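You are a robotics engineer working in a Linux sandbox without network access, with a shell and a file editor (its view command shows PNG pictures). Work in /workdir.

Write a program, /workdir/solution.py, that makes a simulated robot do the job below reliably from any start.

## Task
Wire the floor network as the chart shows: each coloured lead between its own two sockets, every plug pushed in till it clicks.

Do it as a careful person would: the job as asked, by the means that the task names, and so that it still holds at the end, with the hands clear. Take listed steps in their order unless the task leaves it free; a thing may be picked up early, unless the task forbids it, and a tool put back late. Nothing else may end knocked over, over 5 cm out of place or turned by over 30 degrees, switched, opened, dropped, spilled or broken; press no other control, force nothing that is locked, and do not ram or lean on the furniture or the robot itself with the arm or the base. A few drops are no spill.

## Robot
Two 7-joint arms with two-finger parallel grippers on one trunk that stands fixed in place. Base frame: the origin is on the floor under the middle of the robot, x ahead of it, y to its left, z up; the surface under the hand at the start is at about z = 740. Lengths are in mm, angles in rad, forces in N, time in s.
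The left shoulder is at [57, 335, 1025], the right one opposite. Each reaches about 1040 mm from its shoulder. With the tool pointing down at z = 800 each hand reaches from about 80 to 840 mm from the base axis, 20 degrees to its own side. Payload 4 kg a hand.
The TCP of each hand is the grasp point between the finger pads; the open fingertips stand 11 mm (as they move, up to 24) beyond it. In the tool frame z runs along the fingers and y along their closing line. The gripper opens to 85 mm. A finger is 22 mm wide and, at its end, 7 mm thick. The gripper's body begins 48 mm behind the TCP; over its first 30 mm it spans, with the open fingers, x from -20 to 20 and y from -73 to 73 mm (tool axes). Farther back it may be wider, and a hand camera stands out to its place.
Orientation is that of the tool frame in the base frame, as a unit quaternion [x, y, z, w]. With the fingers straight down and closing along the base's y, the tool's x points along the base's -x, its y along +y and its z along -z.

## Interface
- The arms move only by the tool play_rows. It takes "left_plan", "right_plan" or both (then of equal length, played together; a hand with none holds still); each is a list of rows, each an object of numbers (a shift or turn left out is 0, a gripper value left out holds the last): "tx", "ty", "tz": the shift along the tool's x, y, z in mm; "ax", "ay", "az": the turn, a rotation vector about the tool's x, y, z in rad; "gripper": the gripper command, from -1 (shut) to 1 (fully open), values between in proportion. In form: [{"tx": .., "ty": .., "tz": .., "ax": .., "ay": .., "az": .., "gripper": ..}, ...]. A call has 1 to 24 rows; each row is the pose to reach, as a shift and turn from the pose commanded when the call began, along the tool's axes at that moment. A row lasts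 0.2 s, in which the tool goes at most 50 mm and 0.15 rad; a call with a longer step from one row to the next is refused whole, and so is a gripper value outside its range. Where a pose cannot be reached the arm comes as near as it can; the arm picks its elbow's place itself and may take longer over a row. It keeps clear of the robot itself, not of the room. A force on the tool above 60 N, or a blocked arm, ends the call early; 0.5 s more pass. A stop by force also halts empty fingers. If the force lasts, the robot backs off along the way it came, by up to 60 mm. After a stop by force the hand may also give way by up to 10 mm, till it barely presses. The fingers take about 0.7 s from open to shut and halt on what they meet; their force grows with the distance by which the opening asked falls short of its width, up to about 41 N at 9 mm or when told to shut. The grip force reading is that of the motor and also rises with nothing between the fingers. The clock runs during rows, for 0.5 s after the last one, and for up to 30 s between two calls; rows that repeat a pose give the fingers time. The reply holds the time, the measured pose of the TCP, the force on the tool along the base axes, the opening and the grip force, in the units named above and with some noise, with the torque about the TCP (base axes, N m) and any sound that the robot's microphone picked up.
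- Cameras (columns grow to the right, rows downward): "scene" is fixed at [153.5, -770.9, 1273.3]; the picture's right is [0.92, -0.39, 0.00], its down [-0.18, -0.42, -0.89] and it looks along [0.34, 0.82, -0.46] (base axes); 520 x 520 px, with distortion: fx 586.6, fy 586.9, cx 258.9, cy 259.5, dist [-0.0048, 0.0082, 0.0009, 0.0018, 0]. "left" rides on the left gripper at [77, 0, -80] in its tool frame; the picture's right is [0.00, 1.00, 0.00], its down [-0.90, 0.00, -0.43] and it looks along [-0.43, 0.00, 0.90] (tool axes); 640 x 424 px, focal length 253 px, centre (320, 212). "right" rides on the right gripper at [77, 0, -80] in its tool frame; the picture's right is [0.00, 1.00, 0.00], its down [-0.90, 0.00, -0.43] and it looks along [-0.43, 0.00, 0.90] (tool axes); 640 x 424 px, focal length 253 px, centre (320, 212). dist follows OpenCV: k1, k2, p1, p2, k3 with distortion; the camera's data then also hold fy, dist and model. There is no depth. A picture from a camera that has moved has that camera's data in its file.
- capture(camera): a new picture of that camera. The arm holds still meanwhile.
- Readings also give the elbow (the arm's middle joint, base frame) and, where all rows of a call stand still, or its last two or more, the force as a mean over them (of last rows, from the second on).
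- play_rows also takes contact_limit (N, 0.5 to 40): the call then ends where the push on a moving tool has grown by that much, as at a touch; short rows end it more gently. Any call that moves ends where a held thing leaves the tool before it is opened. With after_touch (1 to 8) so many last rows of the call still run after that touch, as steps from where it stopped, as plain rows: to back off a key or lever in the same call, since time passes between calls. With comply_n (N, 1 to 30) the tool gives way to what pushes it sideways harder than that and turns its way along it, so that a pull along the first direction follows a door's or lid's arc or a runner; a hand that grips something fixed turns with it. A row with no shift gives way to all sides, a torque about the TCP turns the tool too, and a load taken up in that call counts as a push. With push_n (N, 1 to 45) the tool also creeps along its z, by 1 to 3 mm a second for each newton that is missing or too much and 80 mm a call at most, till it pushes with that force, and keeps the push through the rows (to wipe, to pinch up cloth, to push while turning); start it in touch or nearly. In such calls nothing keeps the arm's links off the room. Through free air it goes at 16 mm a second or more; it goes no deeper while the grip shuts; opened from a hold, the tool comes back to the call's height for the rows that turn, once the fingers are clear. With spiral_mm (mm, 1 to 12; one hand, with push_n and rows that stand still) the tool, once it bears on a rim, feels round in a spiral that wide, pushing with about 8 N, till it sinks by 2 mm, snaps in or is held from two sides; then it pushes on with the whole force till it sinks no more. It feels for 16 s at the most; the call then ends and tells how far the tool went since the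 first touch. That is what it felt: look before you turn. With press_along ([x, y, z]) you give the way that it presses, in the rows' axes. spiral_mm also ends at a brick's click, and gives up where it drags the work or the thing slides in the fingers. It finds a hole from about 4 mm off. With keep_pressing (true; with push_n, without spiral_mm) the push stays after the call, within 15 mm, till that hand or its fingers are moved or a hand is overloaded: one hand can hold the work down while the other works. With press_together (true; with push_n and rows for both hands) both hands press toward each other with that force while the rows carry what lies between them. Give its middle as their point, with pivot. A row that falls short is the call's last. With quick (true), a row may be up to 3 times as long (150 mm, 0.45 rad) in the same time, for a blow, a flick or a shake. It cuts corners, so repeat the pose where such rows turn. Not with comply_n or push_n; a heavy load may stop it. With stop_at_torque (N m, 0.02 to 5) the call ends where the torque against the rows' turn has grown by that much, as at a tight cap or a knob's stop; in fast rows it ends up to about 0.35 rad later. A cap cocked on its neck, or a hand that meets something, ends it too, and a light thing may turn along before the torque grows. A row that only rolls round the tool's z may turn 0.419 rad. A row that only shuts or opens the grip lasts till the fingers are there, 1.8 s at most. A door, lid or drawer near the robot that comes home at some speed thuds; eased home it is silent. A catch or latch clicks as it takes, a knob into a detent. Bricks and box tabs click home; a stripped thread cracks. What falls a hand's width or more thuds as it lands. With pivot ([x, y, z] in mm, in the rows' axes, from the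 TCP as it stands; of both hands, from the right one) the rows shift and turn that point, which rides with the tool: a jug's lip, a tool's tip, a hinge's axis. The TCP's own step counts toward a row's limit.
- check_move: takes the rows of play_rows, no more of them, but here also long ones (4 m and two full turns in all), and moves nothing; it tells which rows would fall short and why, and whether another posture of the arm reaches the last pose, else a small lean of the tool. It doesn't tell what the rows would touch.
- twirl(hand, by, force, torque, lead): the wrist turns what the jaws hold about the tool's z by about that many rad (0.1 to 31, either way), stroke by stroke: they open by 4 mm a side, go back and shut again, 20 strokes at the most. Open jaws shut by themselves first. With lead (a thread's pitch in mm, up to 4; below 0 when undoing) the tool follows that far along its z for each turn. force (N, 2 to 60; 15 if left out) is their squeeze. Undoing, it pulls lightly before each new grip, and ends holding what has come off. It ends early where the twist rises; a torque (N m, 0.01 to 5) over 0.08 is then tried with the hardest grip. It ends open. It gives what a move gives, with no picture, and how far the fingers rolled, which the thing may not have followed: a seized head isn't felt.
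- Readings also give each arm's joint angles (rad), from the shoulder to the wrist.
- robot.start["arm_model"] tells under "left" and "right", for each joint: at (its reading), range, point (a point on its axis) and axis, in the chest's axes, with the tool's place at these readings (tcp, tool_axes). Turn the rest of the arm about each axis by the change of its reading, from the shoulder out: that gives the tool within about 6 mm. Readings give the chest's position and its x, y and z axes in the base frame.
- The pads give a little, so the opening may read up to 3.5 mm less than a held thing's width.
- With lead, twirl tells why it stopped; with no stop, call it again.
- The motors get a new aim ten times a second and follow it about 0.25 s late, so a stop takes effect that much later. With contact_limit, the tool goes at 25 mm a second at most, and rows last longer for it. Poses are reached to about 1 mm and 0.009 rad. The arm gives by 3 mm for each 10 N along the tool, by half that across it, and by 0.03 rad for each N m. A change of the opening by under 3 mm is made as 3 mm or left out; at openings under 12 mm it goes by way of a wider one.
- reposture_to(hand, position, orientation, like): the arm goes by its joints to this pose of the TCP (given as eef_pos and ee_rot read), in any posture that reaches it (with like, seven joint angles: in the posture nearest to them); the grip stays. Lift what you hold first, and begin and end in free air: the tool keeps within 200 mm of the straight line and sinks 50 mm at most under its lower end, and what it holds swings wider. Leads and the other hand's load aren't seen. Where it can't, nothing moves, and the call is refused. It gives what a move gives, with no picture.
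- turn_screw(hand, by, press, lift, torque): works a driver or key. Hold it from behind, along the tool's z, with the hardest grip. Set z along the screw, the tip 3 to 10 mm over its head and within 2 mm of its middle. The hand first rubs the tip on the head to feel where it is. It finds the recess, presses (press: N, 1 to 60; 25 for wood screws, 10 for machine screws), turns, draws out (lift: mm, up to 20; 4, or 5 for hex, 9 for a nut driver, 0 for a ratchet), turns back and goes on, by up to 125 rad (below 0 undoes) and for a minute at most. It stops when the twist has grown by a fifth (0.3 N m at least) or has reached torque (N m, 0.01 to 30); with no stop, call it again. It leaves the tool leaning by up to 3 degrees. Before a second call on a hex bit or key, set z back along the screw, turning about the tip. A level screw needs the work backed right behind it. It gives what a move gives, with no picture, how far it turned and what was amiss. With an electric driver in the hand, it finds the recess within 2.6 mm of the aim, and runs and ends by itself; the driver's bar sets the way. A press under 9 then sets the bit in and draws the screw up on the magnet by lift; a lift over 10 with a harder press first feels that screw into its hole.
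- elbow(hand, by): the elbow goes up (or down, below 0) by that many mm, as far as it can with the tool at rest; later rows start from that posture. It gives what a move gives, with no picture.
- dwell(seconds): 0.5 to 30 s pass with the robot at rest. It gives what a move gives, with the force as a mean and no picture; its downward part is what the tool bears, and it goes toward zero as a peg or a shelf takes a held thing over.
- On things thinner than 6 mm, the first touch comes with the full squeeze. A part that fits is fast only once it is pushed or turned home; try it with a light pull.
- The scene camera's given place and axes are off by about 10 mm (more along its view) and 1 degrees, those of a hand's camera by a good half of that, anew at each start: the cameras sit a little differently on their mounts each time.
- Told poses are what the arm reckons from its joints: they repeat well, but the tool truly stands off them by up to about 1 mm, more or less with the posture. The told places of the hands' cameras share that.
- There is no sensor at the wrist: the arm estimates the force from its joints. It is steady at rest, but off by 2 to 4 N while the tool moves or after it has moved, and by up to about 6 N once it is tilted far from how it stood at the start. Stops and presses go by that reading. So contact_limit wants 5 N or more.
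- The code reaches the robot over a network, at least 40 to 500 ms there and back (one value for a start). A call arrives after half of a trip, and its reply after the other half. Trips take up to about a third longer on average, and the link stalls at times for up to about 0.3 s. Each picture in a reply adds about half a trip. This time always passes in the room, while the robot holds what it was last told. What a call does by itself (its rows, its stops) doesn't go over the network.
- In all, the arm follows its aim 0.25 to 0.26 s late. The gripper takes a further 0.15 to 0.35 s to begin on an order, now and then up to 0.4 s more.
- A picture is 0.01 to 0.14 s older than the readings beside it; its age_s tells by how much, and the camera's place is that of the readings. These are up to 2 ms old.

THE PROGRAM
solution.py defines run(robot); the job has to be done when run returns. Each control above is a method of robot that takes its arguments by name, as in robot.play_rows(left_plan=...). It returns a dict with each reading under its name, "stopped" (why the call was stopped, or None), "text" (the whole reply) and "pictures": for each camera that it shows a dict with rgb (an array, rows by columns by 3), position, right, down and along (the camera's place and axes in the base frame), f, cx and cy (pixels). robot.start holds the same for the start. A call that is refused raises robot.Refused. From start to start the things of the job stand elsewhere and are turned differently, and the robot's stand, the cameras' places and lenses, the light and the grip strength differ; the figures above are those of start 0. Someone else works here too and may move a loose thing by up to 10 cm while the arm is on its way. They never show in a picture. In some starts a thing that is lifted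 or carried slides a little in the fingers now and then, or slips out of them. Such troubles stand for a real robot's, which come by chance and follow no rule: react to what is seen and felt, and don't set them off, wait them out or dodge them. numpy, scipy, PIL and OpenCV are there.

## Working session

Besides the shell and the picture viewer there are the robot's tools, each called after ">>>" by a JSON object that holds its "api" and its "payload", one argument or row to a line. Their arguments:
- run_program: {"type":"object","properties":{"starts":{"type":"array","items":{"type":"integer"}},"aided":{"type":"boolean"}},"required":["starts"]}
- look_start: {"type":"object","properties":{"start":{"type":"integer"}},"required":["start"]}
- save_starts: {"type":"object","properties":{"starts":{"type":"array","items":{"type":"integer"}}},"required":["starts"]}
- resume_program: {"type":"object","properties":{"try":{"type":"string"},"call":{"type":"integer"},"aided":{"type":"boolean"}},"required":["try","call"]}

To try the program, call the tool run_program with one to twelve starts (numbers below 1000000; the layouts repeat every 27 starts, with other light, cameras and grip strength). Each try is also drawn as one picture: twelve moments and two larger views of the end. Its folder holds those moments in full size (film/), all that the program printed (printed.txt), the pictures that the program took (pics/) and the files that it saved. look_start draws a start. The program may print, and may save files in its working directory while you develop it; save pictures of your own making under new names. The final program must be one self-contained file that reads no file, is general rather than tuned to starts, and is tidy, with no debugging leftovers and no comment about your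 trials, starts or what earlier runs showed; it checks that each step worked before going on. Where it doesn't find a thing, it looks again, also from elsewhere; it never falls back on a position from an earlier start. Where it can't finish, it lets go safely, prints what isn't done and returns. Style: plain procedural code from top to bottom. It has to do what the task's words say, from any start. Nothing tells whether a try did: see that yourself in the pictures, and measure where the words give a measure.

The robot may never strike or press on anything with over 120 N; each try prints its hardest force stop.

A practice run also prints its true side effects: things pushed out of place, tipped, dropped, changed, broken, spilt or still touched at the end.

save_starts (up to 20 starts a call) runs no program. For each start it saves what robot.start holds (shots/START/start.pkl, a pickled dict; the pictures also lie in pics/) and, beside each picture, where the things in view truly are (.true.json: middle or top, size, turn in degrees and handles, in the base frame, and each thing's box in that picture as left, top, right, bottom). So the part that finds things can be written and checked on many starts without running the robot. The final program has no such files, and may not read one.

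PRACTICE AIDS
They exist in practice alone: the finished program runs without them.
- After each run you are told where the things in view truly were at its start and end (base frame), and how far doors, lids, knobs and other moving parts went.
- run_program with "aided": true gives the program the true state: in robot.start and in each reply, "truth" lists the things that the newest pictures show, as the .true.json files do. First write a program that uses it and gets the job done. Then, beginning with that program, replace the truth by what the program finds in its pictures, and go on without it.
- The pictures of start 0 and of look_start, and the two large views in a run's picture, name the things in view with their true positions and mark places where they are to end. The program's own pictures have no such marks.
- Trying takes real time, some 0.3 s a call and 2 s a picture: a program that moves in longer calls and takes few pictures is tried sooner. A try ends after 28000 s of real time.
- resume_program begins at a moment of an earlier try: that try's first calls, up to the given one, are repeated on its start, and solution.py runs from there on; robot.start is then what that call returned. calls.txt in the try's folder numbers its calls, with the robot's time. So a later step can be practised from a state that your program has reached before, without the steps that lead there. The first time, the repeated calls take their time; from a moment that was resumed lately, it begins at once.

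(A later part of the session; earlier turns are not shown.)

View /workdir/view/a.png

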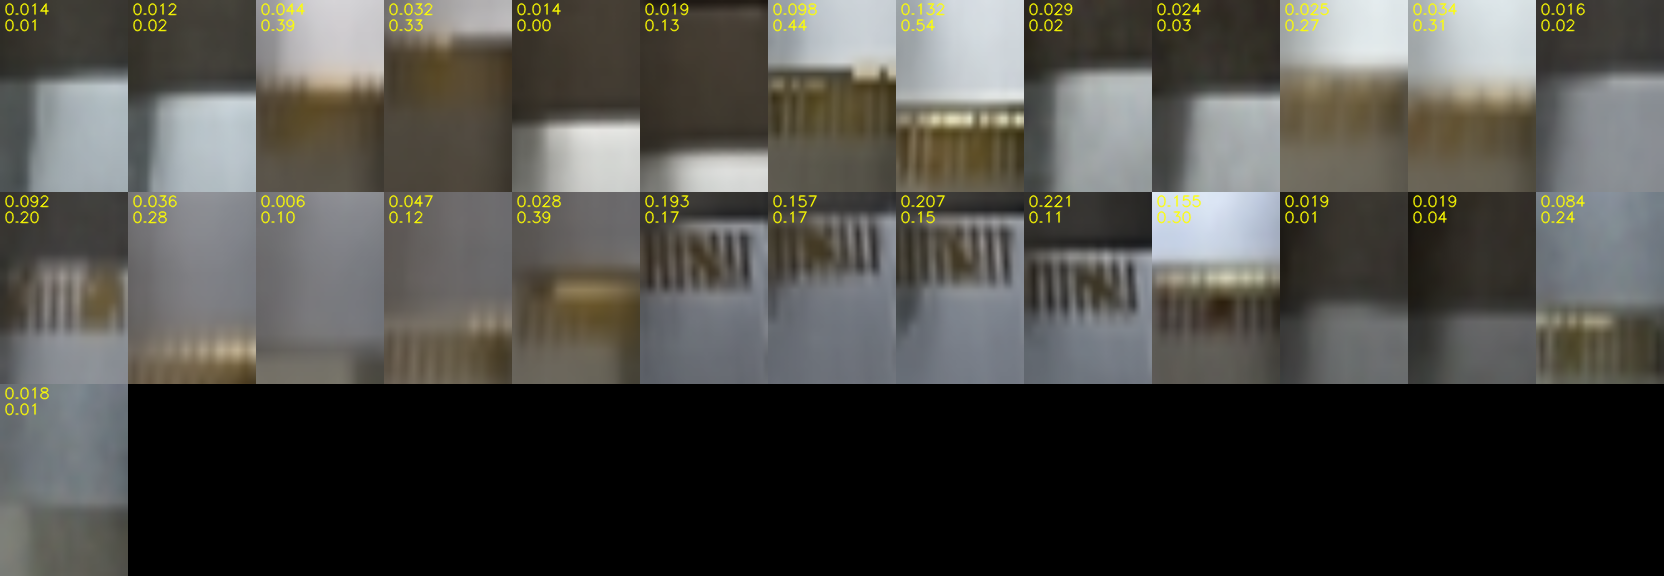

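```bash
cd /workdir && wc -l src/*.py && cat src/g_work.py
```

```text
   73 src/a_head.py
  161 src/b_vision.py
  304 src/c_plugs.py
   92 src/c_zchart.py
  155 src/d_motion.py
  189 src/e_plan.py
   87 src/f_push.py
  396 src/g_work.py
   42 src/z_dev.py
 1499 total


# ---------------------------------------------------------------- finding the sockets and the plugs

# Poses of the left hand, mirrored for the right one: x, y, z, yaw, pitch, roll.
SURVEY = [(450, 220, 890, -0.5, 0.3, 0.0), (450, 220, 880, 0.1, 0.5, 0.0), (470, 200, 880, 0.5, 0.0, 0.3),
          (480, 230, 890, 1.4, 0.1, 0.0), (440, 230, 990, 0.2, 0.1, 0.0)]
# Places from which to read the chart: along the row, before it, height.
CHART_VIEWS = [(-170, -80, 330), (-190, -110, 320), (-140, -110, 320), (-170, -30, 350), (-260, -60, 340), (-80, -60, 340)]


def move_both(job, goals):
    steps = {hand: in_steps([pose_of(job, hand), goal], 45.0, 0.13) for hand, goal in goals.items()}
    count = max(map(len, steps.values())) + 1
    plans = {hand + '_plan': as_rows(pose_of(job, hand), (path + path[-1:] * count)[:count])
             for hand, path in steps.items()}
    note_reply(job, job['robot'].play_rows(**plans))


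def survey(job, shift):
    """Look over the table with both hands, to learn how their cameras sit and where the sockets are. True if sure."""
    pictures = {hand: [] for hand in SIDE}
    job['tag'] = 'survey'  #DEV
    for x, y, z, yaw, pitch, roll in SURVEY:
        move_both(job, {hand: (np.array([x, side * y, z]) + shift, tool_rot(side * yaw, pitch, side * roll))
                        for hand, side in SIDE.items()})
        for hand in SIDE:
            pictures[hand].append(job['robot'].capture(camera=hand)['pictures'][hand])
            keep(job, hand, dict(pictures={hand: pictures[hand][-1]}))  #DEV
    views, tops = {}, []
    for hand, side in SIDE.items():
        job['mount'][hand], top, misfit = calibrate(pictures[hand], np.array([500, 200 * side]) + shift[:2])
        note(job, 'calibrated', hand, job['mount'][hand], top, misfit)  #DEV
        if misfit > 0.6:
            return False
        tops.append(top)
        views[hand] = [make_view(picture, job['mount'][hand]) for picture in pictures[hand]]
    every = views['left'] + views['right']
    board, count = fine_board(every, rough_board(every, np.mean(tops)), 10.0)
    job['board'] = {hand: fine_board(views[hand], board, 1.0)[0] for hand in SIDE}
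    job['top'] = np.mean(tops)  #DEV
    note(job, 'board', board, count, tops, job['board']['left'], job['board']['right'])  #DEV
    return count >= 15


def find_chart(job):
    """Read the chart from one place after another until two readings agree. Gives that reading, or None."""
    board, readings = job['board']['left'], []
    for place in CHART_VIEWS:
        pose = board_place(board, *place), tool_rot(board[3], 0.75)
        way = cheapest(postures(job, 'left', [pose]))
        if way and travel(job, way, pose):
            job['tag'] = ('chart',)  #DEV
            chart = read_chart(look(job, 'left'), board)
            note(job, 'chart', chart)  #DEV
            if chart and chart in readings:
                return chart
            readings.append(chart)
    return None


def scan_views(job, middle):
    """Views of the table round a place along the row, and the board as that hand reckons it; or None."""
    ways = []
    for (hand, board), lean in itertools.product(job['board'].items(), (0.0, 0.15, 0.3)):
        poses = [(board_place(board, middle + along, before, 190), tool_rot(board[3], pitch))
                 for along, before, pitch in ((-70, 180, 0.05), (70, 180, 0.05), (70, 90, lean), (-70, 90, lean))]
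        ways += [{**way, 'poses': poses, 'cost': way['cost'] + 3 * lean} for way in postures(job, hand, poses)]
    for way in sorted(ways, key=lambda way: way['cost'])[:3]:
        if travel(job, way, way['poses'][0]):
            set_jaws(job, way['hand'], 0.0)
            return look_from(job, way['hand'], way['poses']), job['board'][way['hand']]
    return None


def locate(job, colour, side, expected):
    """Find a lead's loose plug, the one on the given side if both are loose. Gives the scan and the plug, or None."""
    fixed = [name for name, lead in job['seated'].items() if lead == colour]
    first = np.clip(expected, -400, 430)
    others = sorted((-380, -130, 130, 380), key=lambda middle: abs(middle - first))
    second_best = None
    for middle in [first] + [middle for middle in others if abs(middle - first) > 60]:
        job['tag'] = ('scan', colour, middle)  #DEV
        seen = scan_views(job, middle)
        if seen is None:
            continue
        scan = map_leads(*seen, middle, colour, fixed)
        plugs = find_plugs(scan)
        scan_note(job, scan, plugs)  #DEV
        outward = heading(scan['board'][3] + side * np.pi / 2)
        for plug in plugs:
            plug['flanked'] = crowding(scan, 'flat', plug['at'], plug['yaw']) > 40
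            if plug['score'] > 0.7 and (fixed or heading(plug['yaw']) @ outward > -0.3):
                return scan, plug
            if second_best is None or plug['score'] > second_best[1]['score']:
                second_best = scan, plug
    return second_best


# ---------------------------------------------------------------- handling a lead

def slide_clear(job, scan, plug, route):
    """Press a fingertip on the cable behind a plug and slide it to where the plug can be taken. True if it slid."""
    plan = plan_slide(job, scan, plug, route)
    note(job, 'SLIDE', plan and (on_board(scan['board'], plan[1][0]).round().tolist(), on_board(scan['board'], plan[1][0] + plan[2]).round().tolist()))  #DEV
    if plan is None:
        return False
    way, (p, R), shift = plan
    hand = way['hand']
    if not travel(job, way, (p + 110 * UP, R)):
        return False
    set_jaws(job, hand, 0.0)
    move(job, hand, [(p + 50 * UP, R)])
    move(job, hand, [(p - 4 * UP, R)], shift=4, contact_limit=6)
    height = pose_of(job, hand)[0][2] - p[2]
    note(job, 'touched at', height)  #DEV
    if height < 12:
        play(job, hand, [{}] * 3, push_n=4)
        start = pose_of(job, hand)
        steps = in_steps([start, (start[0] + shift, start[1])], 6.0, 0.13)
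        play(job, hand, as_rows(start, steps + steps[-1:]), push_n=4)
    rise(job, hand)
    return height < 12


def pick_up(job, scan, plug, plan):
    """Look at the plug from close by and shut the fingers on its boot. Gives the grip, or None."""
    hand, board = plan['hand'], job['board'][plan['hand']]
    poses = look_poses(job, hand, grasp_pose(plug, plan['pitch']))
    if not travel(job, plan, poses[0]):
        note(job, 'OUTCOME no way')  #DEV
        return None
    set_jaws(job, hand, GRASP_OPENING)
    job['tag'] = ('close', plug['colour'], plan, plug)  #DEV
    views = look_from(job, hand, poses)
    plug = settle_plug(views, board, plug)
    plug_note(job, 'close', plug)  #DEV
    p, R = grasp = grasp_pose(plug, plan['pitch'])
    grip = dict(plan, scan=scan, plug=plug, held=held_tip(plug, grasp), gold=gold_shown(views, plug))
    if (plug['fit'] < 0.68 or clearance(job, hand, grasp, GRASP_OPENING) < 0
            or not in_reach(job, hand, [grasp] + carry_poses(job, grasp, grip))):
        note(job, 'OUTCOME', plug['fit'], clearance(job, hand, grasp, GRASP_OPENING))  #DEV
        return None
    move(job, hand, [(p - 25 * R[:, 2], R)])
    move(job, hand, [grasp], shift=5, contact_limit=8)
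    note(job, 'short by', np.linalg.norm(pose_of(job, hand)[0] - p), 'flanked', plug['flanked'], 'gold', np.round(grip['gold'], 2).tolist())  #DEV
    if np.linalg.norm(pose_of(job, hand)[0] - p) < 6.5 and 13.0 < set_jaws(job, hand, 0.0) < 15.5:
        grip.update(taken=pose_of(job, hand), held=held_tip(plug, pose_of(job, hand)))
        hand_note(job, 'grasped', grip, plug['colour'])  #DEV
        job['tag'] = ('held', plug['colour'], grip, plug); look(job, hand)  #DEV
        return grip
    note(job, 'BAD GRASP', job['now'][hand + '_width'])  #DEV
    job['tag'] = ('bad', plug['colour'], plan); look(job, hand)  #DEV
    let_go(job, hand)
    return None


def lay_down(job, hand, poses):
    """Carry the held plug through the poses, easing it onto the table at the last, and let go."""
    p, R = poses[-1]
    if move(job, hand, poses[:-1] + [(p + 15 * UP, R)], shift=25):
        move(job, hand, [(p + UP, R)], shift=4, contact_limit=8)
    let_go(job, hand)


def lay_out(job, grip):
    """Draw the held plug's lead straight and lay the plug on a free spot, or else back where it lay."""
    hand = grip['hand']
    for route in laying_routes(grip['scan'], grip['plug']):
        poses = carry_poses(job, pose_of(job, hand), {**grip, 'route': route})
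        path = joint_angles(job['arm'][hand], in_steps(poses, 80.0, 0.3), grip['swivel'], grip['flipped'])
        if (joint_room(job['arm'][hand], path) > 0 and clearance(job, hand, poses[-1], GRASP_OPENING) > 10
                and in_reach(job, hand, poses)):
            note(job, 'LAY OUT', np.round(route, 2).tolist())  #DEV
            move(job, hand, poses[:2], shift=25)
            move(job, hand, poses[2:3], shift=20, contact_limit=8)
            lay_down(job, hand, poses[3:])
            return
    p, R = grip['taken']
    lay_down(job, hand, [(p + 60 * UP, R), (p, R)])


def is_on_side(job, grip):
    """The boot is a little less high than wide, and the contacts show on top only if the plug is upright."""
    return job['now'][grip['hand'] + '_width'] < (13.95 if grip['gold'] > 0.1 else 14.25)


def square_up(job, grip):
    """Have the other hand hold the plug level by its nose, turn it upright if need be, and grip its boot anew."""
    hand, helper = grip['hand'], OTHER[grip['hand']]
    side, parked, flipped = SIDE[helper], pose_of(job, helper), is_flipped(job, helper)
    tip, yaw, tilt = np.array([470.0, 70.0 * side, 880.0]), 0.7 * side, 0.88 - grip['pitch']
    facing = tool_rot(yaw + np.pi, np.pi / 2 - tilt)
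    camera_down, camera_aside, camera_up = facing @ Rot.from_rotvec(np.outer([0, 1, 2], side * np.pi / 2 * UP)).as_matrix()
    plug = dict(at=tip + NOSE_TIP * facing[:, 2], yaw=yaw, tilt=tilt, roll=side * np.pi / 2)
    on_nose, off_nose = tip - np.outer([FINGER_TIP - 10, FINGER_TIP + 35], facing[:, 2])
    away = off_nose + [0, 130 * side, 70]
    if not (move(job, hand, [holding(grip, tip, yaw, tilt)], shift=25)
            and reposture(job, helper, (away, camera_aside), 0.5, False)):
        return
    set_jaws(job, helper, WIDE_OPENING)
    if (move(job, helper, [(off_nose, camera_aside)])
            and move(job, helper, [(on_nose, camera_aside)], shift=5, contact_limit=8)
            and set_jaws(job, helper, 0.0) > 5):
        note(job, 'TURN nose', job['now'][helper + '_width'], job['now'][helper + '_force'], job['now'][hand + '_force'])  #DEV
        set_jaws(job, hand, WIDE_OPENING)
        job['tag'] = ('nose', grip['plug']['colour'])  #DEV
        note(job, 'TURN free', job['now'][helper + '_width'], 'gold', gold_shown([look(job, helper)], plug))  #DEV
        if job['now'][helper + '_width'] > 9.8:  # the nose is 8 mm high and 11.6 mm wide
            contacts_seen = gold_shown([look(job, helper)], plug) > 0.1
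            move(job, helper, [(on_nose, camera_up if contacts_seen else camera_down)])
        move(job, hand, [grasp_pose(plug, grip['pitch'])], shift=5)
        set_jaws(job, hand, 0.0)
        grip['held'] = held_tip(plug, pose_of(job, hand))
        note(job, 'TURNED', job['now'][hand + '_width'], job['now'][helper + '_force'], job['now'][hand + '_force'])  #DEV
    let_go(job, helper)
    job['tag'] = ('nose', grip['plug']['colour']); look(job, helper); look(job, hand)  #DEV
    move(job, helper, [(away, pose_of(job, helper)[1])])
    reposture(job, helper, parked, 0.5, flipped)


def take_plug(job, colour, side, expected, route):
    """Find a plug, free it if it lies badly, and grip it for a route. Gives the grip, or None."""
    missed = []
    for attempt in range(10):
        found = locate(job, colour, side, expected)
        if found is None:
            return None
        scan, plug = found
        expected = on_board(scan['board'], plug['at'])[0]
        misses = sum(np.linalg.norm(plug['at'] - place) < 15 for place in missed)
        if misses == 3:
            return None
        plan = plan_grasp(job, plug, route)
        crowded = crowding(scan, 'high', plug['at'], plug['yaw']) > 25
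        note(job, '===', colour, side, on_board(scan['board'], plug['at']).round(), 'crowd', crowding(scan, 'high', plug['at'], plug['yaw']), crowding(scan, 'flat', plug['at'], plug['yaw']), plan and [round(float(v), 2) if isinstance(v, float) else v for k, v in plan.items() if k != 'route'])  #DEV
        if (plan is None or misses or (crowded and attempt < 2)) and slide_clear(job, scan, plug, route):
            continue
        grip = plan and pick_up(job, scan, plug, plan)
        if grip:
            return grip
        missed.append(plug['at'])
    return None


def draw_out(job, colour):
    """Pull a lead out to the right from under the others, and leave it bent so that its far plug stays clear of them."""
    route = [(620, 170, 60, -1.57), (700, 170, 60, -1.57), (570, 20, 60, 0.0), (570, 20, AXIS_HEIGHT, 0.0)]
    for _ in range(3):
        grip = take_plug(job, colour, -1, 380, route)
        if grip is None:
            return
        hand, poses = grip['hand'], carry_poses(job, grip['taken'], grip)
        if move(job, hand, poses[:2], shift=25) and move(job, hand, poses[2:4], shift=20, contact_limit=12):
            lay_down(job, hand, poses[4:])
            return
        note(job, 'DRAW FAILED')  #DEV
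        p, R = pose_of(job, hand)
        lay_down(job, hand, [(np.r_[p[:2], grip['taken'][0][2]], R)])


def seat(job, grip, name):
    """Carry the held plug to its socket and push it home, squaring it up if it is askew. True once it has clicked."""
    hand = grip['hand']
    *lifted, above, before = carry_poses(job, grip['taken'], grip)
    for retry, way in enumerate([lifted + [above], [above]]):
        if not (move(job, hand, way, shift=25) and is_holding(job, hand)):
            return False
        if retry or is_on_side(job, grip):
            square_up(job, grip)
        if not (move(job, hand, [above, before], shift=25) and is_holding(job, hand)):
            return False
        job['tag'] = ('standoff', grip['plug']['colour'], name, grip); look(job, hand); hand_note(job, 'standoff', grip, grip['plug']['colour'])  #DEV
        job['shaken'] |= 'pop' in job['heard']
        job['heard'].clear()
        if push_home(job, grip, name):
            job['heard'].clear()
            return True
        note(job, 'NOT HOME')  #DEV
        draw_back(job, hand, 30)
    return False


def plug_in(job, colour, name, side, expected):
    """Take one of a lead's plugs to a socket and push it home. True once it has clicked."""
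    for _ in range(TRIES):
        grip = take_plug(job, colour, side, expected, socket_route(name))
        if grip is None:
            return False
        if seat(job, grip, name):
            job['seated'][name] = colour
            let_go(job, grip['hand'])
            return True
        note(job, 'NOT HOME at all', is_holding(job, grip['hand']))  #DEV
        if is_holding(job, grip['hand']):
            lay_out(job, grip)
        else:
            let_go(job, grip['hand'])
        expected = hand_along(job)
    return False


def press_again(job, name):
    """Grip a plug where it should sit in its socket and push it home once more. False if none is there."""
    ways = []
    for hand, board in job['board'].items():
        plug = seated_plug(board, name)
        grasp = grasp_pose(plug, 0.35)
        ways += [{**way, 'grasp': grasp, 'held': held_tip(plug, grasp)} for way in postures(job, hand, [grasp])]
    way = cheapest(ways)
    if way is None:
        return True
    hand, (p, R) = way['hand'], way['grasp']
    if not travel(job, way, (p - 100 * R[:, 2], R)):
        return True
    set_jaws(job, hand, GRASP_OPENING)
    move(job, hand, [(p - 40 * R[:, 2], R)])
    blocked = not move(job, hand, [(p, R)], shift=5, contact_limit=8)
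    there = blocked or set_jaws(job, hand, 0.0) > 10
    if there and not blocked:
        press(job, way, 35)
        press(job, way, 3)
    note(job, 'PRESSED AGAIN', name, blocked, there)  #DEV
    let_go(job, hand)
    return there


def check_seats(job):
    """Strike from the seated plugs those that have come out; any that may have been loosened is pressed again."""
    doubtful = list(job['seated']) if job['shaken'] or 'pop' in job['heard'] else []
    job['tag'] = ('check',)  #DEV
    seen = scan_views(job, 0)
    if seen is not None and not doubtful:
        views, board = seen
        doubtful = [name for name, colour in job['seated'].items() if lead_at_socket(views, board, colour, name) < 0.3]
        note(job, 'seat', [round(float(lead_at_socket(views, board, colour, name)), 2) for name, colour in job['seated'].items()])  #DEV
    for name in doubtful:
        if not press_again(job, name):
            del job['seated'][name]
    job['shaken'] = False
    job['heard'].clear()


# ---------------------------------------------------------------- the job

def wire_all(job, chart):
    """Plug in all that is still loose, in an order in which no finished lead covers a plug that is yet to be taken.

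    First come the left ends from the middle outward, then their right ends, and the lead at the far right last.
    """
    places = {colour: [SOCKETS[name] for name in names] for colour, names in chart.items()}
    last, *others = sorted(chart, key=places.get, reverse=True)
    steps = [(colour, 0, -230) for colour in others]
    steps += [(colour, 1, places[colour][0] + 400) for colour in sorted(others, key=lambda colour: places[colour][1])]
    for colour, end, expected in steps + [(last, 0, 150), (last, 1, 430)]:
        if chart[colour][end] in job['seated']:
            continue
        if (colour, end) == (last, 0) and colour not in job['seated'].values():
            draw_out(job, colour)
        plug_in(job, colour, chart[colour][end], 1 - 2 * end, expected)


def get_ready(job):
    """Shut the fingers, bring both arms into a known posture and survey the table. True if the sockets were found."""
    shut = [dict(gripper=-1.0)] * 3
    note_reply(job, job['robot'].play_rows(left_plan=shut, right_plan=shut))
    for hand in sorted(SIDE, key=lambda hand: SIDE[hand] * pose_of(job, hand)[0][1]):
        reposture(job, hand, (np.array([420.0, 260.0 * SIDE[hand], 1020.0]), tool_rot(0.2 * SIDE[hand], 0.1)), 0.5, False)
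    found = any(survey(job, np.array(shift)) for shift in ((0.0, 0, 0), (40, 30, 10), (-10, -40, 20)))
    park(job, 'right')
    return found


def run(robot):
    job = dict(robot=robot, now=robot.start, arm={hand: arm_geometry(robot.start, hand) for hand in SIDE},
               hand='left', mount={}, board={}, seated={}, heard=[], shaken=False)
    if not get_ready(job):
        print('Nothing is plugged in: the sockets were not found.')
        return
    chart = find_chart(job)
    if chart is None:
        print('Nothing is plugged in: the chart could not be read.')
        return
    wanted = [name for names in chart.values() for name in names]
    for _ in range(ROUNDS):
        try:
            wire_all(job, chart)
            check_seats(job)
        except robot.Refused as refusal:
            print('The robot refused a move:', refusal)
            let_go(job, job['hand'])
        if len(job['seated']) == len(wanted):
            break
    rise(job, job['hand'], 1020.0)
    missing = [name for name in wanted if name not in job['seated']]
    print('Not plugged in: ' + ', '.join(missing) if missing else 'All plugs have clicked home.')
```

```bash
cd /workdir && cat src/a_head.py src/d_motion.py src/e_plan.py
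```

```text
"""Wire the floor network: plug each coloured lead into the two sockets that the chart names.

Lengths are in mm, angles in rad, forces in N, all in the robot's base frame unless said otherwise.
"""
import itertools
import re

import cv2
import numpy as np
from scipy.ndimage import map_coordinates
from scipy.optimize import least_squares
from scipy.spatial.transform import Rotation as Rot

UP = np.array([0.0, 0.0, 1.0])
SIDE = {'left': 1, 'right': -1}
OTHER = {'left': 'right', 'right': 'left'}

# The sockets lie in one row; this is each one's place along it, growing to the right.
SOCKETS = {**{f'ROOM {201 + i}': -278.0 + 32 * i for i in range(6)},
           **{f'HUB {name}': -32.0 + 32 * i for i, name in enumerate(['1', '2', '3', '4', '5', 'UP'])},
           'MODEM LAN': 238.0, 'MODEM LINE': 270.0}
SOCKET_HEIGHT = 42.0

# Blocks by their lowest and highest corners: along the row, before it, above the table.
TABLE = ((-575, -95, -1), (600, 294, 0))
BOXES = ((-312, -80, 17), (302, 1, 68))
PLANK = ((-332, -90, -99), (340, 3, 18))
BEHIND = ((-700, -500, -99), (700, -95, 280))

# A plug is placed by the middle of its coloured boot.
AXIS_HEIGHT = 6.5
NOSE_TIP = 27.0

FINGER_TIP = 23.5
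GRASP_OPENING = 23.0
WIDE_OPENING = 36.0
CARRY_HEIGHT = 82.0
STAND_OFF = 16.0
TRIES = 4
ROUNDS = 3


def heading(yaw):
    return np.array([np.cos(yaw), np.sin(yaw), 0.0])


def wrap(angle):
    return (angle + np.pi) % (2 * np.pi) - np.pi


def tool_rot(yaw, pitch=0.0, roll=0.0):
    """Fingers down and leaning forward by pitch, the camera behind them, the whole rolled about the heading."""
    return Rot.from_euler('ZXY', [yaw, roll, -pitch]).as_matrix() * [-1, 1, -1]


def socket_place(board, along):
    """The board is (x, y, z, yaw): the origin of the socket row and the heading into the sockets."""
    return board[:3] + np.multiply.outer(along, heading(board[3] - np.pi / 2))


def board_place(board, along, before, height):
    return socket_place(board, along) - before * heading(board[3]) + (height - SOCKET_HEIGHT) * UP


def table_height(board):
    return board[2] - SOCKET_HEIGHT


def on_board(board, points):
    """Points as (along the row, in front of the sockets, above the table)."""
    axes = np.c_[heading(board[3] - np.pi / 2), -heading(board[3]), UP]
    return (points - board[:3]) @ axes + SOCKET_HEIGHT * UP


# ---------------------------------------------------------------- the arms

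def arm_geometry(start, hand):
    model = start['arm_model'][hand]
    point = np.array(model['point'])
    joints = [point[1], point[3], point[5], np.array(model['tcp'])]
    return dict(side=SIDE[hand], shoulder=np.array([*point[0][:2], point[1][2]]) + start['chest position'],
                links=np.linalg.norm(np.diff(joints, axis=0), axis=1), limit=np.array(model['range'])[:, 1])


def joint_angles(arm, poses, swivel, flipped):
    """The joints for each pose, with the elbow swung outward by swivel and the wrist bent one way or the other."""
    place, axes = np.array([p for p, _ in poses], float), np.array([R for _, R in poses])
    upper, fore, tool = arm['links']
    reach = place - tool * axes[:, :, 2] - arm['shoulder']
    span = np.linalg.norm(reach, axis=1, keepdims=True)
    ahead = reach / span
    bend = np.arccos(np.clip((span[:, 0] ** 2 - upper ** 2 - fore ** 2) / (2 * upper * fore), -1, 1))
    lift = np.arccos(np.clip((upper ** 2 + span ** 2 - fore ** 2) / (2 * upper * span), -1, 1))
    above = UP - ahead[:, 2:] * ahead
    above /= np.linalg.norm(above, axis=1, keepdims=True)
    side = arm['side']
    outward = np.cos(swivel) * above + np.sin(swivel) * side * np.cross(above, ahead)
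    along, hinge = np.cos(lift) * ahead + np.sin(lift) * outward, np.cross(outward, ahead)
    shoulder = Rot.from_matrix(np.stack([np.cross(hinge, along), hinge, along], -1))
    forearm = shoulder * Rot.from_rotvec(np.outer(bend, [0, 1, 0]))
    wrist = (forearm.inv() * Rot.from_matrix(axes * [-1, -1, 1])).as_euler('ZYZ')
    if flipped:
        wrist = wrist * [1, -1, 1] + [np.pi, 0, np.pi]
    return wrap(np.c_[shoulder.as_euler('ZYZ'), bend, wrist] * [-side, 1, side, 1, side, 1, side])


def joint_room(arm, path):
    """How far a path of joint angles stays from the joints' ends and from a straight elbow or wrist."""
    path = np.unwrap(path, axis=0)
    return min((arm['limit'] - np.abs(path)).min(), path[:, 3].min() - 0.15, np.abs(path[:, 5]).min() - 0.1)


def pose_of(job, hand):
    now = job['now']
    return np.array(now[hand + '_eef_pos'], float), Rot.from_quat(now[hand + '_ee_rot']).as_matrix()


def hand_along(job):
    """The working hand's place along the socket row."""
    return on_board(job['board'][job['hand']], pose_of(job, job['hand'])[0])[0]


def in_steps(poses, shift, turn):
    """The poses after the first, with more between them so that no step is longer than shift and turn."""
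    steps = []
    for (p, R), (goal, goal_rot) in zip(poses, poses[1:]):
        rotation = Rot.from_matrix(R.T @ goal_rot).as_rotvec()
        count = int(max(np.linalg.norm(goal - p) / shift, np.linalg.norm(rotation) / turn)) + 1
        for part in np.arange(1, count + 1) / count:
            steps.append((p + part * (goal - p), R @ Rot.from_rotvec(part * rotation).as_matrix()))
    return steps


def as_rows(start, poses):
    p, R = start
    moves = [np.r_[R.T @ (goal - p), Rot.from_matrix(R.T @ goal_rot).as_rotvec()] for goal, goal_rot in poses]
    return [dict(zip(('tx', 'ty', 'tz', 'ax', 'ay', 'az'), map(float, row))) for row in moves]


def note_reply(job, reply):
    """Keep a reply's readings and add its sounds to those heard so far."""
    job['now'] = reply
    job['heard'] += re.findall('snap|pop', str(reply.get('heard')))
    return reply


def play(job, hand, rows, **options):
    note_reply(job, job['robot'].play_rows(**{hand + '_plan': rows}, **options))
    log(job, 'play', hand, len(rows), options)  #DEV
    return job['now']


def move(job, hand, poses, shift=45.0, **options):
    """Go through the poses on straight lines; True if the hand arrived."""
    steps = in_steps([pose_of(job, hand)] + poses, shift, 0.13)
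    for first in range(0, len(steps), 23):
        part = steps[first:first + 23]
        rows = as_rows(pose_of(job, hand), part)
        if play(job, hand, rows + rows[-1:], **options)['stopped']:
            return False
        lag = np.linalg.norm(pose_of(job, hand)[0] - part[-1][0])
        if 2.5 < lag < 30:
            rows = as_rows(pose_of(job, hand), in_steps([pose_of(job, hand), part[-1]], shift, 0.13)[:23])
            play(job, hand, rows + rows[-1:], **options)
        if np.linalg.norm(pose_of(job, hand)[0] - part[-1][0]) > 4:
            return False
    return True


def in_reach(job, hand, poses):
    start = pose_of(job, hand)
    reply = job['robot'].check_move(**{hand + '_plan': as_rows(start, poses)})
    if 'fall short' in reply['text']: note(job, 'check', reply['text'])  #DEV
    return 'fall short' not in reply['text']


def set_jaws(job, hand, opening):
    """Open or shut the fingers and give the width that they reached."""
    for _ in range(3):
        if not play(job, hand, [dict(gripper=2 * opening / 85 - 1)] * 3)['stopped']:
            break
    return job['now'][hand + '_width']


def reposture(job, hand, pose, swivel, flipped):
    like = joint_angles(job['arm'][hand], [pose], swivel, flipped)[0]
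    try:
        note_reply(job, job['robot'].reposture_to(hand=hand, position=pose[0].tolist(), like=like.tolist(),
                                                  orientation=Rot.from_matrix(pose[1]).as_quat().tolist()))
    except job['robot'].Refused:
        note(job, 'reposture refused', hand, pose[0], like)  #DEV
        return False
    log(job, 'reposture', hand, swivel, flipped)  #DEV
    return not job['now']['stopped']


def look(job, hand):
    reply = job['robot'].capture(camera=hand)
    keep(job, hand, reply)  #DEV
    return add_colours(make_view(reply['pictures'][hand], job['mount'][hand]), job['board'][hand])


def look_from(job, hand, poses):
    """A view from each pose; the hand stands at the first."""
    views = [look(job, hand)]
    for pose in poses[1:]:
        move(job, hand, [pose])
        views.append(look(job, hand))
    return views


def station(hand):
    """A pose in free air, well before the board, at which the arm may change its posture."""
    return np.array([410.0, 250.0 * SIDE[hand], 950.0]), tool_rot(0.0, 0.3)


def rise(job, hand, height=900.0):
    """Straight up out of the reach of the boxes and leads."""
    p, R = pose_of(job, hand)
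    if p[2] < height - 10:
        move(job, hand, [(np.r_[p[:2], height], R)])


def park(job, hand):
    """Take a hand out of the other's way, keeping its posture."""
    rise(job, hand)
    p, R = pose_of(job, hand)
    move(job, hand, [(np.array([430.0, 590.0 * SIDE[hand], 990.0]), R)])

# ---------------------------------------------------------------- planning a grasp

def hand_outline(opening):
    """Points on the gripper, its camera and the wrist, in the tool's frame."""
    back = np.r_[0:110:6, 110:340:15]
    knots = [0, 38, 48, 70, 90, 110, 150, 340]
    wide = np.interp(back, knots, [opening / 2 + 7, opening / 2 + 13, opening / 2 + 33, 56 + opening / 4, 68, 68, 48, 48])
    deep = np.interp(back, knots, [11, 11, 18, 20, 20, 40, 48, 48])
    body = [np.c_[x * deep, y * wide, FINGER_TIP - back] for x in (-1, 1) for y in (-1, 0, 1)]
    camera = list(itertools.product((58, 98), (-23, 23), (-70, -105)))
    return np.vstack(body + [camera])


def clearance(job, hand, pose, opening):
    """How far the hand stays from the boxes, their plank, the things behind them and the seated plugs."""
    p, R = pose
    points = on_board(job['board'][hand], p + hand_outline(opening) @ R.T)
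    seated = [((SOCKETS[name] - 7, 0, 35), (SOCKETS[name] + 7, 50, 49)) for name in job['seated']]
    blocks = np.array([BOXES, PLANK, BEHIND] + seated)
    return min(np.maximum(low - points, points - high).max(1).min() for low, high in blocks)


def grasp_pose(plug, pitch):
    """The fingers astride the boot, their lowest corner just above its underside, or above a cable that flanks it."""
    lean = pitch + plug['tilt']
    R = tool_rot(plug['yaw'], lean)
    height = (5.5 if plug.get('flanked') else 1.5) + 11 * abs(np.sin(lean)) - AXIS_HEIGHT
    return plug['at'] - 2.5 * heading(plug['yaw']) + height * UP - FINGER_TIP * R[:, 2], R


def held_tip(plug, pose):
    """The plug's tip in the tool's frame, once the fingers have shut on it in this pose."""
    p, R = pose
    return R.T @ (plug['at'] + NOSE_TIP * plug_axes(plug)[:, 0] - p) * [1, 0, 1]


def look_poses(job, hand, grasp):
    """Poses from which the camera sees a plug: from each side that has room, and last on the way down to it."""
    p, R = grasp
    hover = p - 75 * R[:, 2]
    sides = [(hover + aside * R[:, 1] + 35 * UP, R) for aside in (-90, 90)]
    elbows = joint_angles(job['arm'][hand], sides, 0.5, False)[:, 3]
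    return [pose for pose, elbow in zip(sides, elbows)
            if 0.4 < elbow < 2.45 and clearance(job, hand, pose, GRASP_OPENING) > 5] + [(hover, R)]


def holding(grip, tip, yaw, tilt=0.0):
    """The pose that puts the held plug's tip at a place, with this heading and with its nose raised by tilt."""
    R = tool_rot(yaw, grip['pitch'] + tilt)
    return tip - R @ grip['held'], R


def socket_route(name):
    """A route lists where a plug's tip is carried: along the row, before it, height, turn from the sockets."""
    return [(SOCKETS[name], STAND_OFF, height, 0.0) for height in (CARRY_HEIGHT, SOCKET_HEIGHT)]


def carry_poses(job, grasp, grip):
    """From the grasp back along the fingers, up to the height of the route, and along it."""
    board = job['board'][grip['hand']]
    onward = [holding(grip, board_place(board, *place), board[3] + turn) for *place, turn in grip['route']]
    p, R = grasp
    clear = p - 30 * R[:, 2]
    return [(clear, R), (np.r_[clear[:2], max(clear[2], onward[0][0][2])], R)] + onward


def is_flipped(job, hand):
    return job['now'][hand + '_joint angles'][5] < 0


def postures(job, hand, poses):
    """The ways to bend an arm that take it through the poses, each with a cost."""
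    poses = in_steps([station(hand), *poses], 80.0, 0.3)
    crossing = max(0.0, *(-SIDE[hand] * p[1] for p, _ in poses))
    ways = []
    for flipped, swivel in itertools.product((False, True), np.arange(-0.1, 1.2, 0.2)):
        room = joint_room(job['arm'][hand], joint_angles(job['arm'][hand], poses, swivel, flipped))
        cost = (4 * max(0.0, 0.4 - room) + 0.3 * abs(swivel - 0.5) + crossing / 400
                + 0.25 * (hand != job['hand']) + 0.15 * (flipped != is_flipped(job, hand)))
        if room > 0.05:
            ways.append(dict(hand=hand, swivel=swivel, flipped=flipped, cost=cost))
    return ways


def cheapest(ways):
    return min(ways, key=lambda way: way['cost'], default=None)


def plan_grasp(job, plug, route):
    """The best way to take the plug along a route: which hand, how it leans and how its arm is bent; or None."""
    plans = []
    for hand, pitch in itertools.product(SIDE, (0.15, 0.25, 0.35, 0.5, 0.65)):
        grasp = grasp_pose(plug, pitch)
        carry = carry_poses(job, grasp, dict(hand=hand, pitch=pitch, route=route, held=held_tip(plug, grasp)))
        if min(clearance(job, hand, pose, GRASP_OPENING) for pose in (grasp, carry[-1])) < 3:
            continue
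        p, R = carry[-1]
        beyond = (p + 40 * R @ [-np.cos(pitch), 0, np.sin(pitch)], R)
        for way in postures(job, hand, [*look_poses(job, hand, grasp), grasp, *carry, beyond]):
            liked = 0.1 if plug.get('flanked') else 0.3
            plans.append({**way, 'pitch': pitch, 'route': route, 'cost': way['cost'] + 2 * abs(pitch - liked)})
    return cheapest(plans)


def free_shifts(scan, plug):
    """The shifts that leave a plug well on the table and its lead slack, the shortest and least crowded first."""
    board = scan['board']
    fixed = [socket_place(board, SOCKETS[name]) for name in scan['fixed']]
    options = []
    for length, turn in itertools.product((40, 65, 95, 130), np.arange(12) * np.pi / 6):
        shift = length * heading(plug['yaw'] + turn)
        goal = plug['at'] + shift
        along, before, _ = on_board(board, goal)
        taut = any(np.linalg.norm(goal - end) > max(420, np.linalg.norm(plug['at'] - end)) for end in fixed)
        if -530 < along < 570 and 30 < before < 255 and not taut:
            crowd = [crowding(scan, 'high', at, plug['yaw']) / 40 + crowding(scan, 'flat', at, plug['yaw']) / 200
                     for at in plug['at'] + np.outer([0.4, 0.7, 1, 1.15], shift)]
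            options.append((np.dot(crowd, [0.2, 0.4, 1, 0.4]) + length / 100 + 0.5 * (np.cos(turn) > 0.6), shift))
    return [shift for _, shift in sorted(options, key=lambda option: option[0])]


def plan_slide(job, scan, plug, route):
    """How to slide a plug to where it can be taken: the arm's way, the pose on its cable and the shift; or None."""
    board = scan['board']
    cable, shown = trace_cable(scan, plug['at'], plug['yaw'])
    spots = []
    for i, offset in itertools.product(range(4, len(cable), 2), (-7, 0, 7)):
        spot = np.r_[cable[i, :2], table_height(board) + 5] - offset * heading(board[3])
        under = patch(spot, board[3], np.arange(-14, 15, 2), np.arange(-10, 11, 2))
        covered = 4 * read_map(scan, scan['flat'] + 3 * scan['high'], under).sum()
        if shown[i] > 0.4 and on_board(board, spot)[1] < 280:
            spots.append((covered / 100 + i / 20 + abs(offset) / 50, spot))
    R = tool_rot(board[3])
    for shift in free_shifts(scan, plug):
        swing = shift @ heading(plug['yaw'] + np.pi / 2) / 180
        outcomes = [{**plug, 'at': plug['at'] + part * shift, 'yaw': plug['yaw'] + turn}
                    for part, turn in ((0.7, 0.0), (1.0, swing))]
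        if not all(plan_grasp(job, lying_flat(board, moved), route) for moved in outcomes):
            continue
        for _, spot in sorted(spots, key=lambda option: option[0]):
            poses = [(spot + part * shift + FINGER_TIP * UP, R) for part in (0.0, 0.5, 1.0)]
            ways = [way for hand in SIDE if min(clearance(job, hand, pose, 0.0) for pose in poses) > 2
                    for way in postures(job, hand, poses)]
            if ways:
                return cheapest(ways), poses[0], shift
    return None


def laying_routes(scan, plug):
    """Routes that draw a plug's lead nearly straight and end with the plug on a free spot, the best first."""
    board = scan['board']
    fixed = [SOCKETS[name] for name in scan['fixed']]
    root = np.array([fixed[0], 85.0]) if fixed else on_board(board, plug['at'] - 420 * heading(plug['yaw']))[:2]
    outward = np.sign(on_board(board, plug['at'])[0] - root[0])
    options = []
    for before, slack, share in itertools.product(range(110, 250, 25), (0, 40), (1.0, 0.6, 0.3)):
        far = root[0] + outward * np.sqrt(max(480 ** 2 - (before - root[1]) ** 2, 0))
        straight = -np.arctan2(far - root[0], root[1] - before)
        along, turn = far - outward * (slack + 70 * (1 - share)), share * straight
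        at = board_place(board, along, before, AXIS_HEIGHT) - NOSE_TIP * heading(board[3] + turn)
        crowd = crowding(scan, 'high', at, board[3] + turn) / 40 + crowding(scan, 'flat', at, board[3] + turn) / 60
        route = [(far, before, 50, straight), (along, before, 50, turn), (along, before, AXIS_HEIGHT, turn)]
        if -530 < along < 570:
            options.append((crowd + slack / 200 + 0.3 * (1 - share), route))
    return [route for _, route in sorted(options, key=lambda option: option[0])]


def travel(job, way, pose):
    """Bring a hand to a pose with its arm bent the given way, and with the other hand out of its way."""
    hand, swivel, flipped = way['hand'], way['swivel'], way['flipped']
    wanted = joint_angles(job['arm'][hand], [pose], swivel, flipped)[0]
    if job['hand'] != hand:
        park(job, job['hand'])
        job['hand'] = hand
    for direct in (True, False):
        rise(job, hand)
        if direct and (is_flipped(job, hand) != flipped or not in_reach(job, hand, [pose])):
            continue
        if not direct:
            move(job, hand, [(station(hand)[0], pose_of(job, hand)[1])])
            if not reposture(job, hand, station(hand), swivel, flipped):
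                return False
        if move(job, hand, [pose]):
            off = np.abs(wanted - job['now'][hand + '_joint angles']).max()
            note(job, 'posture off', round(off, 2))  #DEV
            if off < 0.35 or (off < 1.2 and reposture(job, hand, pose, swivel, flipped)):
                return True
    return False
```

```bash
cd /workdir && cat src/f_push.py src/z_dev.py; cat dev/build.sh dev/x_stress.py dev/odd.sh dev/ed.py
```

```text
# ---------------------------------------------------------------- pushing a plug home

def tip_offset(job, grip, name):
    """Where the held plug's tip is: beside, before and above the middle of the socket's mouth."""
    p, R = pose_of(job, grip['hand'])
    return on_board(job['board'][grip['hand']], p + R @ grip['held']) - [SOCKETS[name], 0, SOCKET_HEIGHT]


def at_socket(job, grip, name, gap, aim=(0.0, 0.0)):
    """The pose that puts the held plug's tip a gap before the socket's mouth, beside and above its middle by aim."""
    board = job['board'][grip['hand']]
    return holding(grip, board_place(board, SOCKETS[name] + aim[0], gap, SOCKET_HEIGHT + aim[1]), board[3])


def press(job, grip, force, roll=0.0, pitch=0.0, **options):
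    """Push the held plug toward the sockets with a force, rolling and tipping it about its tip meanwhile."""
    hand = grip['hand']
    inward = pose_of(job, hand)[1].T @ heading(job['board'][hand][3])
    turn = roll * inward + [0.0, pitch, 0.0]
    rows = [dict(zip(('ax', 'ay', 'az'), map(float, part * turn))) for part in np.minimum(np.arange(1, 9) / 5, 1)]
    if turn.any():
        options['pivot'] = grip['held'].tolist()
    play(job, hand, rows, push_n=force, press_along=inward.tolist(), **options)


def draw_back(job, hand, distance):
    p, R = pose_of(job, hand)
    goal = (p - distance * heading(job['board'][hand][3]), R)
    play(job, hand, as_rows((p, R), in_steps([(p, R), goal], 3.0, 0.13) + [goal]))


def clicked(job):
    return job['heard'][-1:] == ['snap']


def enter(job, grip, name):
    """Bring the plug's nose into the mouth, feeling round for it if it meets the rim. True if it is in."""
    hand = grip['hand']
    for spiral in (0, 4, 8):
        if not move(job, hand, [at_socket(job, grip, name, 3.0)], shift=6):
            return False
        if spiral:
            press(job, grip, 8, spiral_mm=spiral)
        else:
            press(job, grip, 12)
        beside, gap, above = tip_offset(job, grip, name)
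        push_note(job, grip, name, 'enter %d' % spiral)  #DEV
        if clicked(job) or gap < (-2.0 if spiral else -3.5):
            if spiral and not clicked(job):
                move(job, hand, [at_socket(job, grip, name, gap, (beside, above))], shift=2)
            return True
        draw_back(job, hand, 11)
    return False


def push_home(job, grip, name):
    """Push the held plug into its socket, rocking it if it binds. True once it has clicked."""
    if not enter(job, grip, name):
        return False
    turned = np.zeros(2)
    for turn, force in itertools.product(np.array([(0, 0), (0, 0.15), (0, -0.15), (0.12, 0), (-0.12, 0)]), (26, 42)):
        gap = tip_offset(job, grip, name)[1]
        if clicked(job) or not is_holding(job, grip['hand']) or gap < -17.5:  # any deeper, the fingers meet the box
            break
        if force < 40 or gap < -6:
            press(job, grip, force, *(turn - turned))
            push_note(job, grip, name, 'press %d %s' % (force, turn))  #DEV
            turned = turn
    press(job, grip, 3)
    push_note(job, grip, name, 'eased')  #DEV
    if clicked(job):  # a seated plug tells better than the cameras where the row lies
        board = job['board'][grip['hand']]
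        board[:3] = socket_place(board, 0.7 * np.clip(tip_offset(job, grip, name)[0], -3, 3))
    return clicked(job)


def is_holding(job, hand):
    return job['now'][hand + '_width'] > 10


def let_go(job, hand):
    """Open the fingers a little and draw them straight back."""
    set_jaws(job, hand, GRASP_OPENING)
    p, R = pose_of(job, hand)
    move(job, hand, [(p - 45 * R[:, 2], R)])


import pickle, time
def note(job, *a):
    with open('log.txt', 'a') as f:
        print(f"[{job['now']['time_s']:.0f}]", *[np.round(x, 1 if len(x) == 3 else 3).tolist() if isinstance(x, np.ndarray) else round(float(x), 2) if isinstance(x, (float, np.floating)) else x for x in a], file=f)
def log(job, what, hand, *a):
    r = job['now']
    if r.get('truth'): job['truth'] = r['truth']
    with open('moves.txt', 'a') as f:
        print(f"[{r['time_s']:.0f}]", what, hand, *[{k: v for k, v in x.items() if k not in ('press_along', 'pivot')} if isinstance(x, dict) else x for x in a], r[hand + '_eef_pos'], 'F', r[hand + '_force'], 'w', r[hand + '_width'], 'q', np.round(r[hand + '_joint angles'], 1).tolist(), r['stopped'], r.get('heard'), file=f)
    if r.get('heard'): note(job, 'HEARD', r['heard'])
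    if r['stopped'] and 'sank' not in r['stopped'] and 'as was asked' not in r['stopped']: note(job, 'STOPPED', r['stopped'])
def slim(tag):
    return tuple({k: v for k, v in x.items() if k != 'scan'} if isinstance(x, dict) else x for x in tag) if isinstance(tag, tuple) else tag
def keep(job, hand, reply):
    pic = {k: v for k, v in reply['pictures'][hand].items() if k != 'rgb'}
    job.setdefault('kept', []).append(dict(hand=hand, pic=pic, truth=reply.get('truth'), tag=slim(job.get('tag')), reading={k: v for k, v in job['now'].items() if k.startswith(hand) or k == 'time_s'}, board={h: b.copy() for h, b in job.get('board', {}).items()}, seated=list(job.get('seated', []))))
    if reply.get('truth'): job['truth'] = reply['truth']
    pickle.dump(dict(kept=job['kept'], mount=job['mount'], top=job.get('top')), open('kept.pkl', 'wb'))
def true_plug(job, colour, at):
    ts = [t for t in job.get('truth') or [] if t['name'] == colour + ' plug']
    if not ts: return None
    t = min(ts, key=lambda t: np.linalg.norm(t['centre'] - at))
    p = dict(at=np.array(t['centre']) - [0, 0, 0.5], yaw=np.radians(t['yaw'] + 90), tilt=np.radians(t['tilt'] - 90), roll=0.0)
    p['at'] = p['at'] - 2 * plug_axes(p)[:, 0]
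    return p
def plug_note(job, what, plug):
    t = true_plug(job, plug['colour'], plug['at']); b = job['board']['left']
    err = t and [*((plug['at'] - t['at']) @ plug_axes(t)).round(1).tolist(), round(np.degrees(wrap(plug['yaw'] - t['yaw']))), round(np.degrees(plug['tilt'] - t['tilt']))]
    note(job, what, plug['colour'], on_board(b, plug['at']).round(), round(np.degrees(wrap(plug['yaw'] - b[3]))), 'fit', plug['fit'], plug.get('score') if what == 'scan' else [float(x) for x in plug.get('dbg', [])], 'err', err)
def scan_note(job, scan, plugs):
    if not plugs: note(job, 'scan', scan['colour'], 'NONE', scan['corner'][0] + 330)
    for plug in plugs: plug_note(job, 'scan', plug)
def hand_note(job, what, grip, colour):
    hand = grip['hand']; pose = pose_of(job, hand); t = true_plug(job, colour, pose[0])
    job['held_colour'] = colour
    note(job, what, 'w', job['now'][hand + '_width'], 'tip err', t and held_tip(t, pose) - grip['held'], 'tilt', t and round(np.degrees(t['tilt'])))
def push_note(job, grip, name, what):
    hand = grip['hand']
    note(job, what, tip_offset(job, grip, name), 'F', np.round(job['now'][hand + '_force']), 'w', job['now'][hand + '_width'])
TRIES, ROUNDS = 2, 1
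#!/bin/bash
cd /workdir; cat src/[a-y]_*.py src/z_dev.py "$@" > solution.py; python -c "import ast;ast.parse(open('solution.py').read())"

_square_up = square_up
LIMIT = 9.8
def is_on_side(job, grip): return True
def square_up(job, grip):
    global LIMIT
    if len(job['seated']) % 2:
        LIMIT = 0; _square_up(job, grip)
    LIMIT = 9.8
    _square_up(job, grip)
#!/bin/bash
# unusual events of a run
for d in /workdir/runs/$1_start*; do echo "## $(basename $d): $(cat $d/printed.txt | tail -1)"; grep -h "SLIDE\|OUTCOME\|BAD GRASP\|NOT HOME\|DRAW FAILED\|PRESSED AGAIN\|STOPPED\|NONE\|enter [48]\|pop\|thud\|refused\|ROLL\|TURN\|LAY OUT" $d/log.txt | cut -c1-${2:-90} | tr '\n' '|'; echo; done
def sub(path, old, new, count=1):
    p='/workdir/src/'+path; s=open(p).read()
    assert old in s, (path, old[:70])
    assert count != 1 or s.count(old) == 1, ('many', path, old[:70])
    open(p,'w').write(s.replace(old,new))
def swap(path, name, new):
    """replace a whole top-level function"""
    import re
    p='/workdir/src/'+path; s=open(p).read()
    m=re.search(r'^def '+name+r'\(.*?(?=\n\n\n|\n*\Z)', s, re.S|re.M); assert m, name
    open(p,'w').write(s[:m.start()]+new.strip('\n')+s[m.end():] if new.strip() else s[:m.start()]+s[m.end()+3:])
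```

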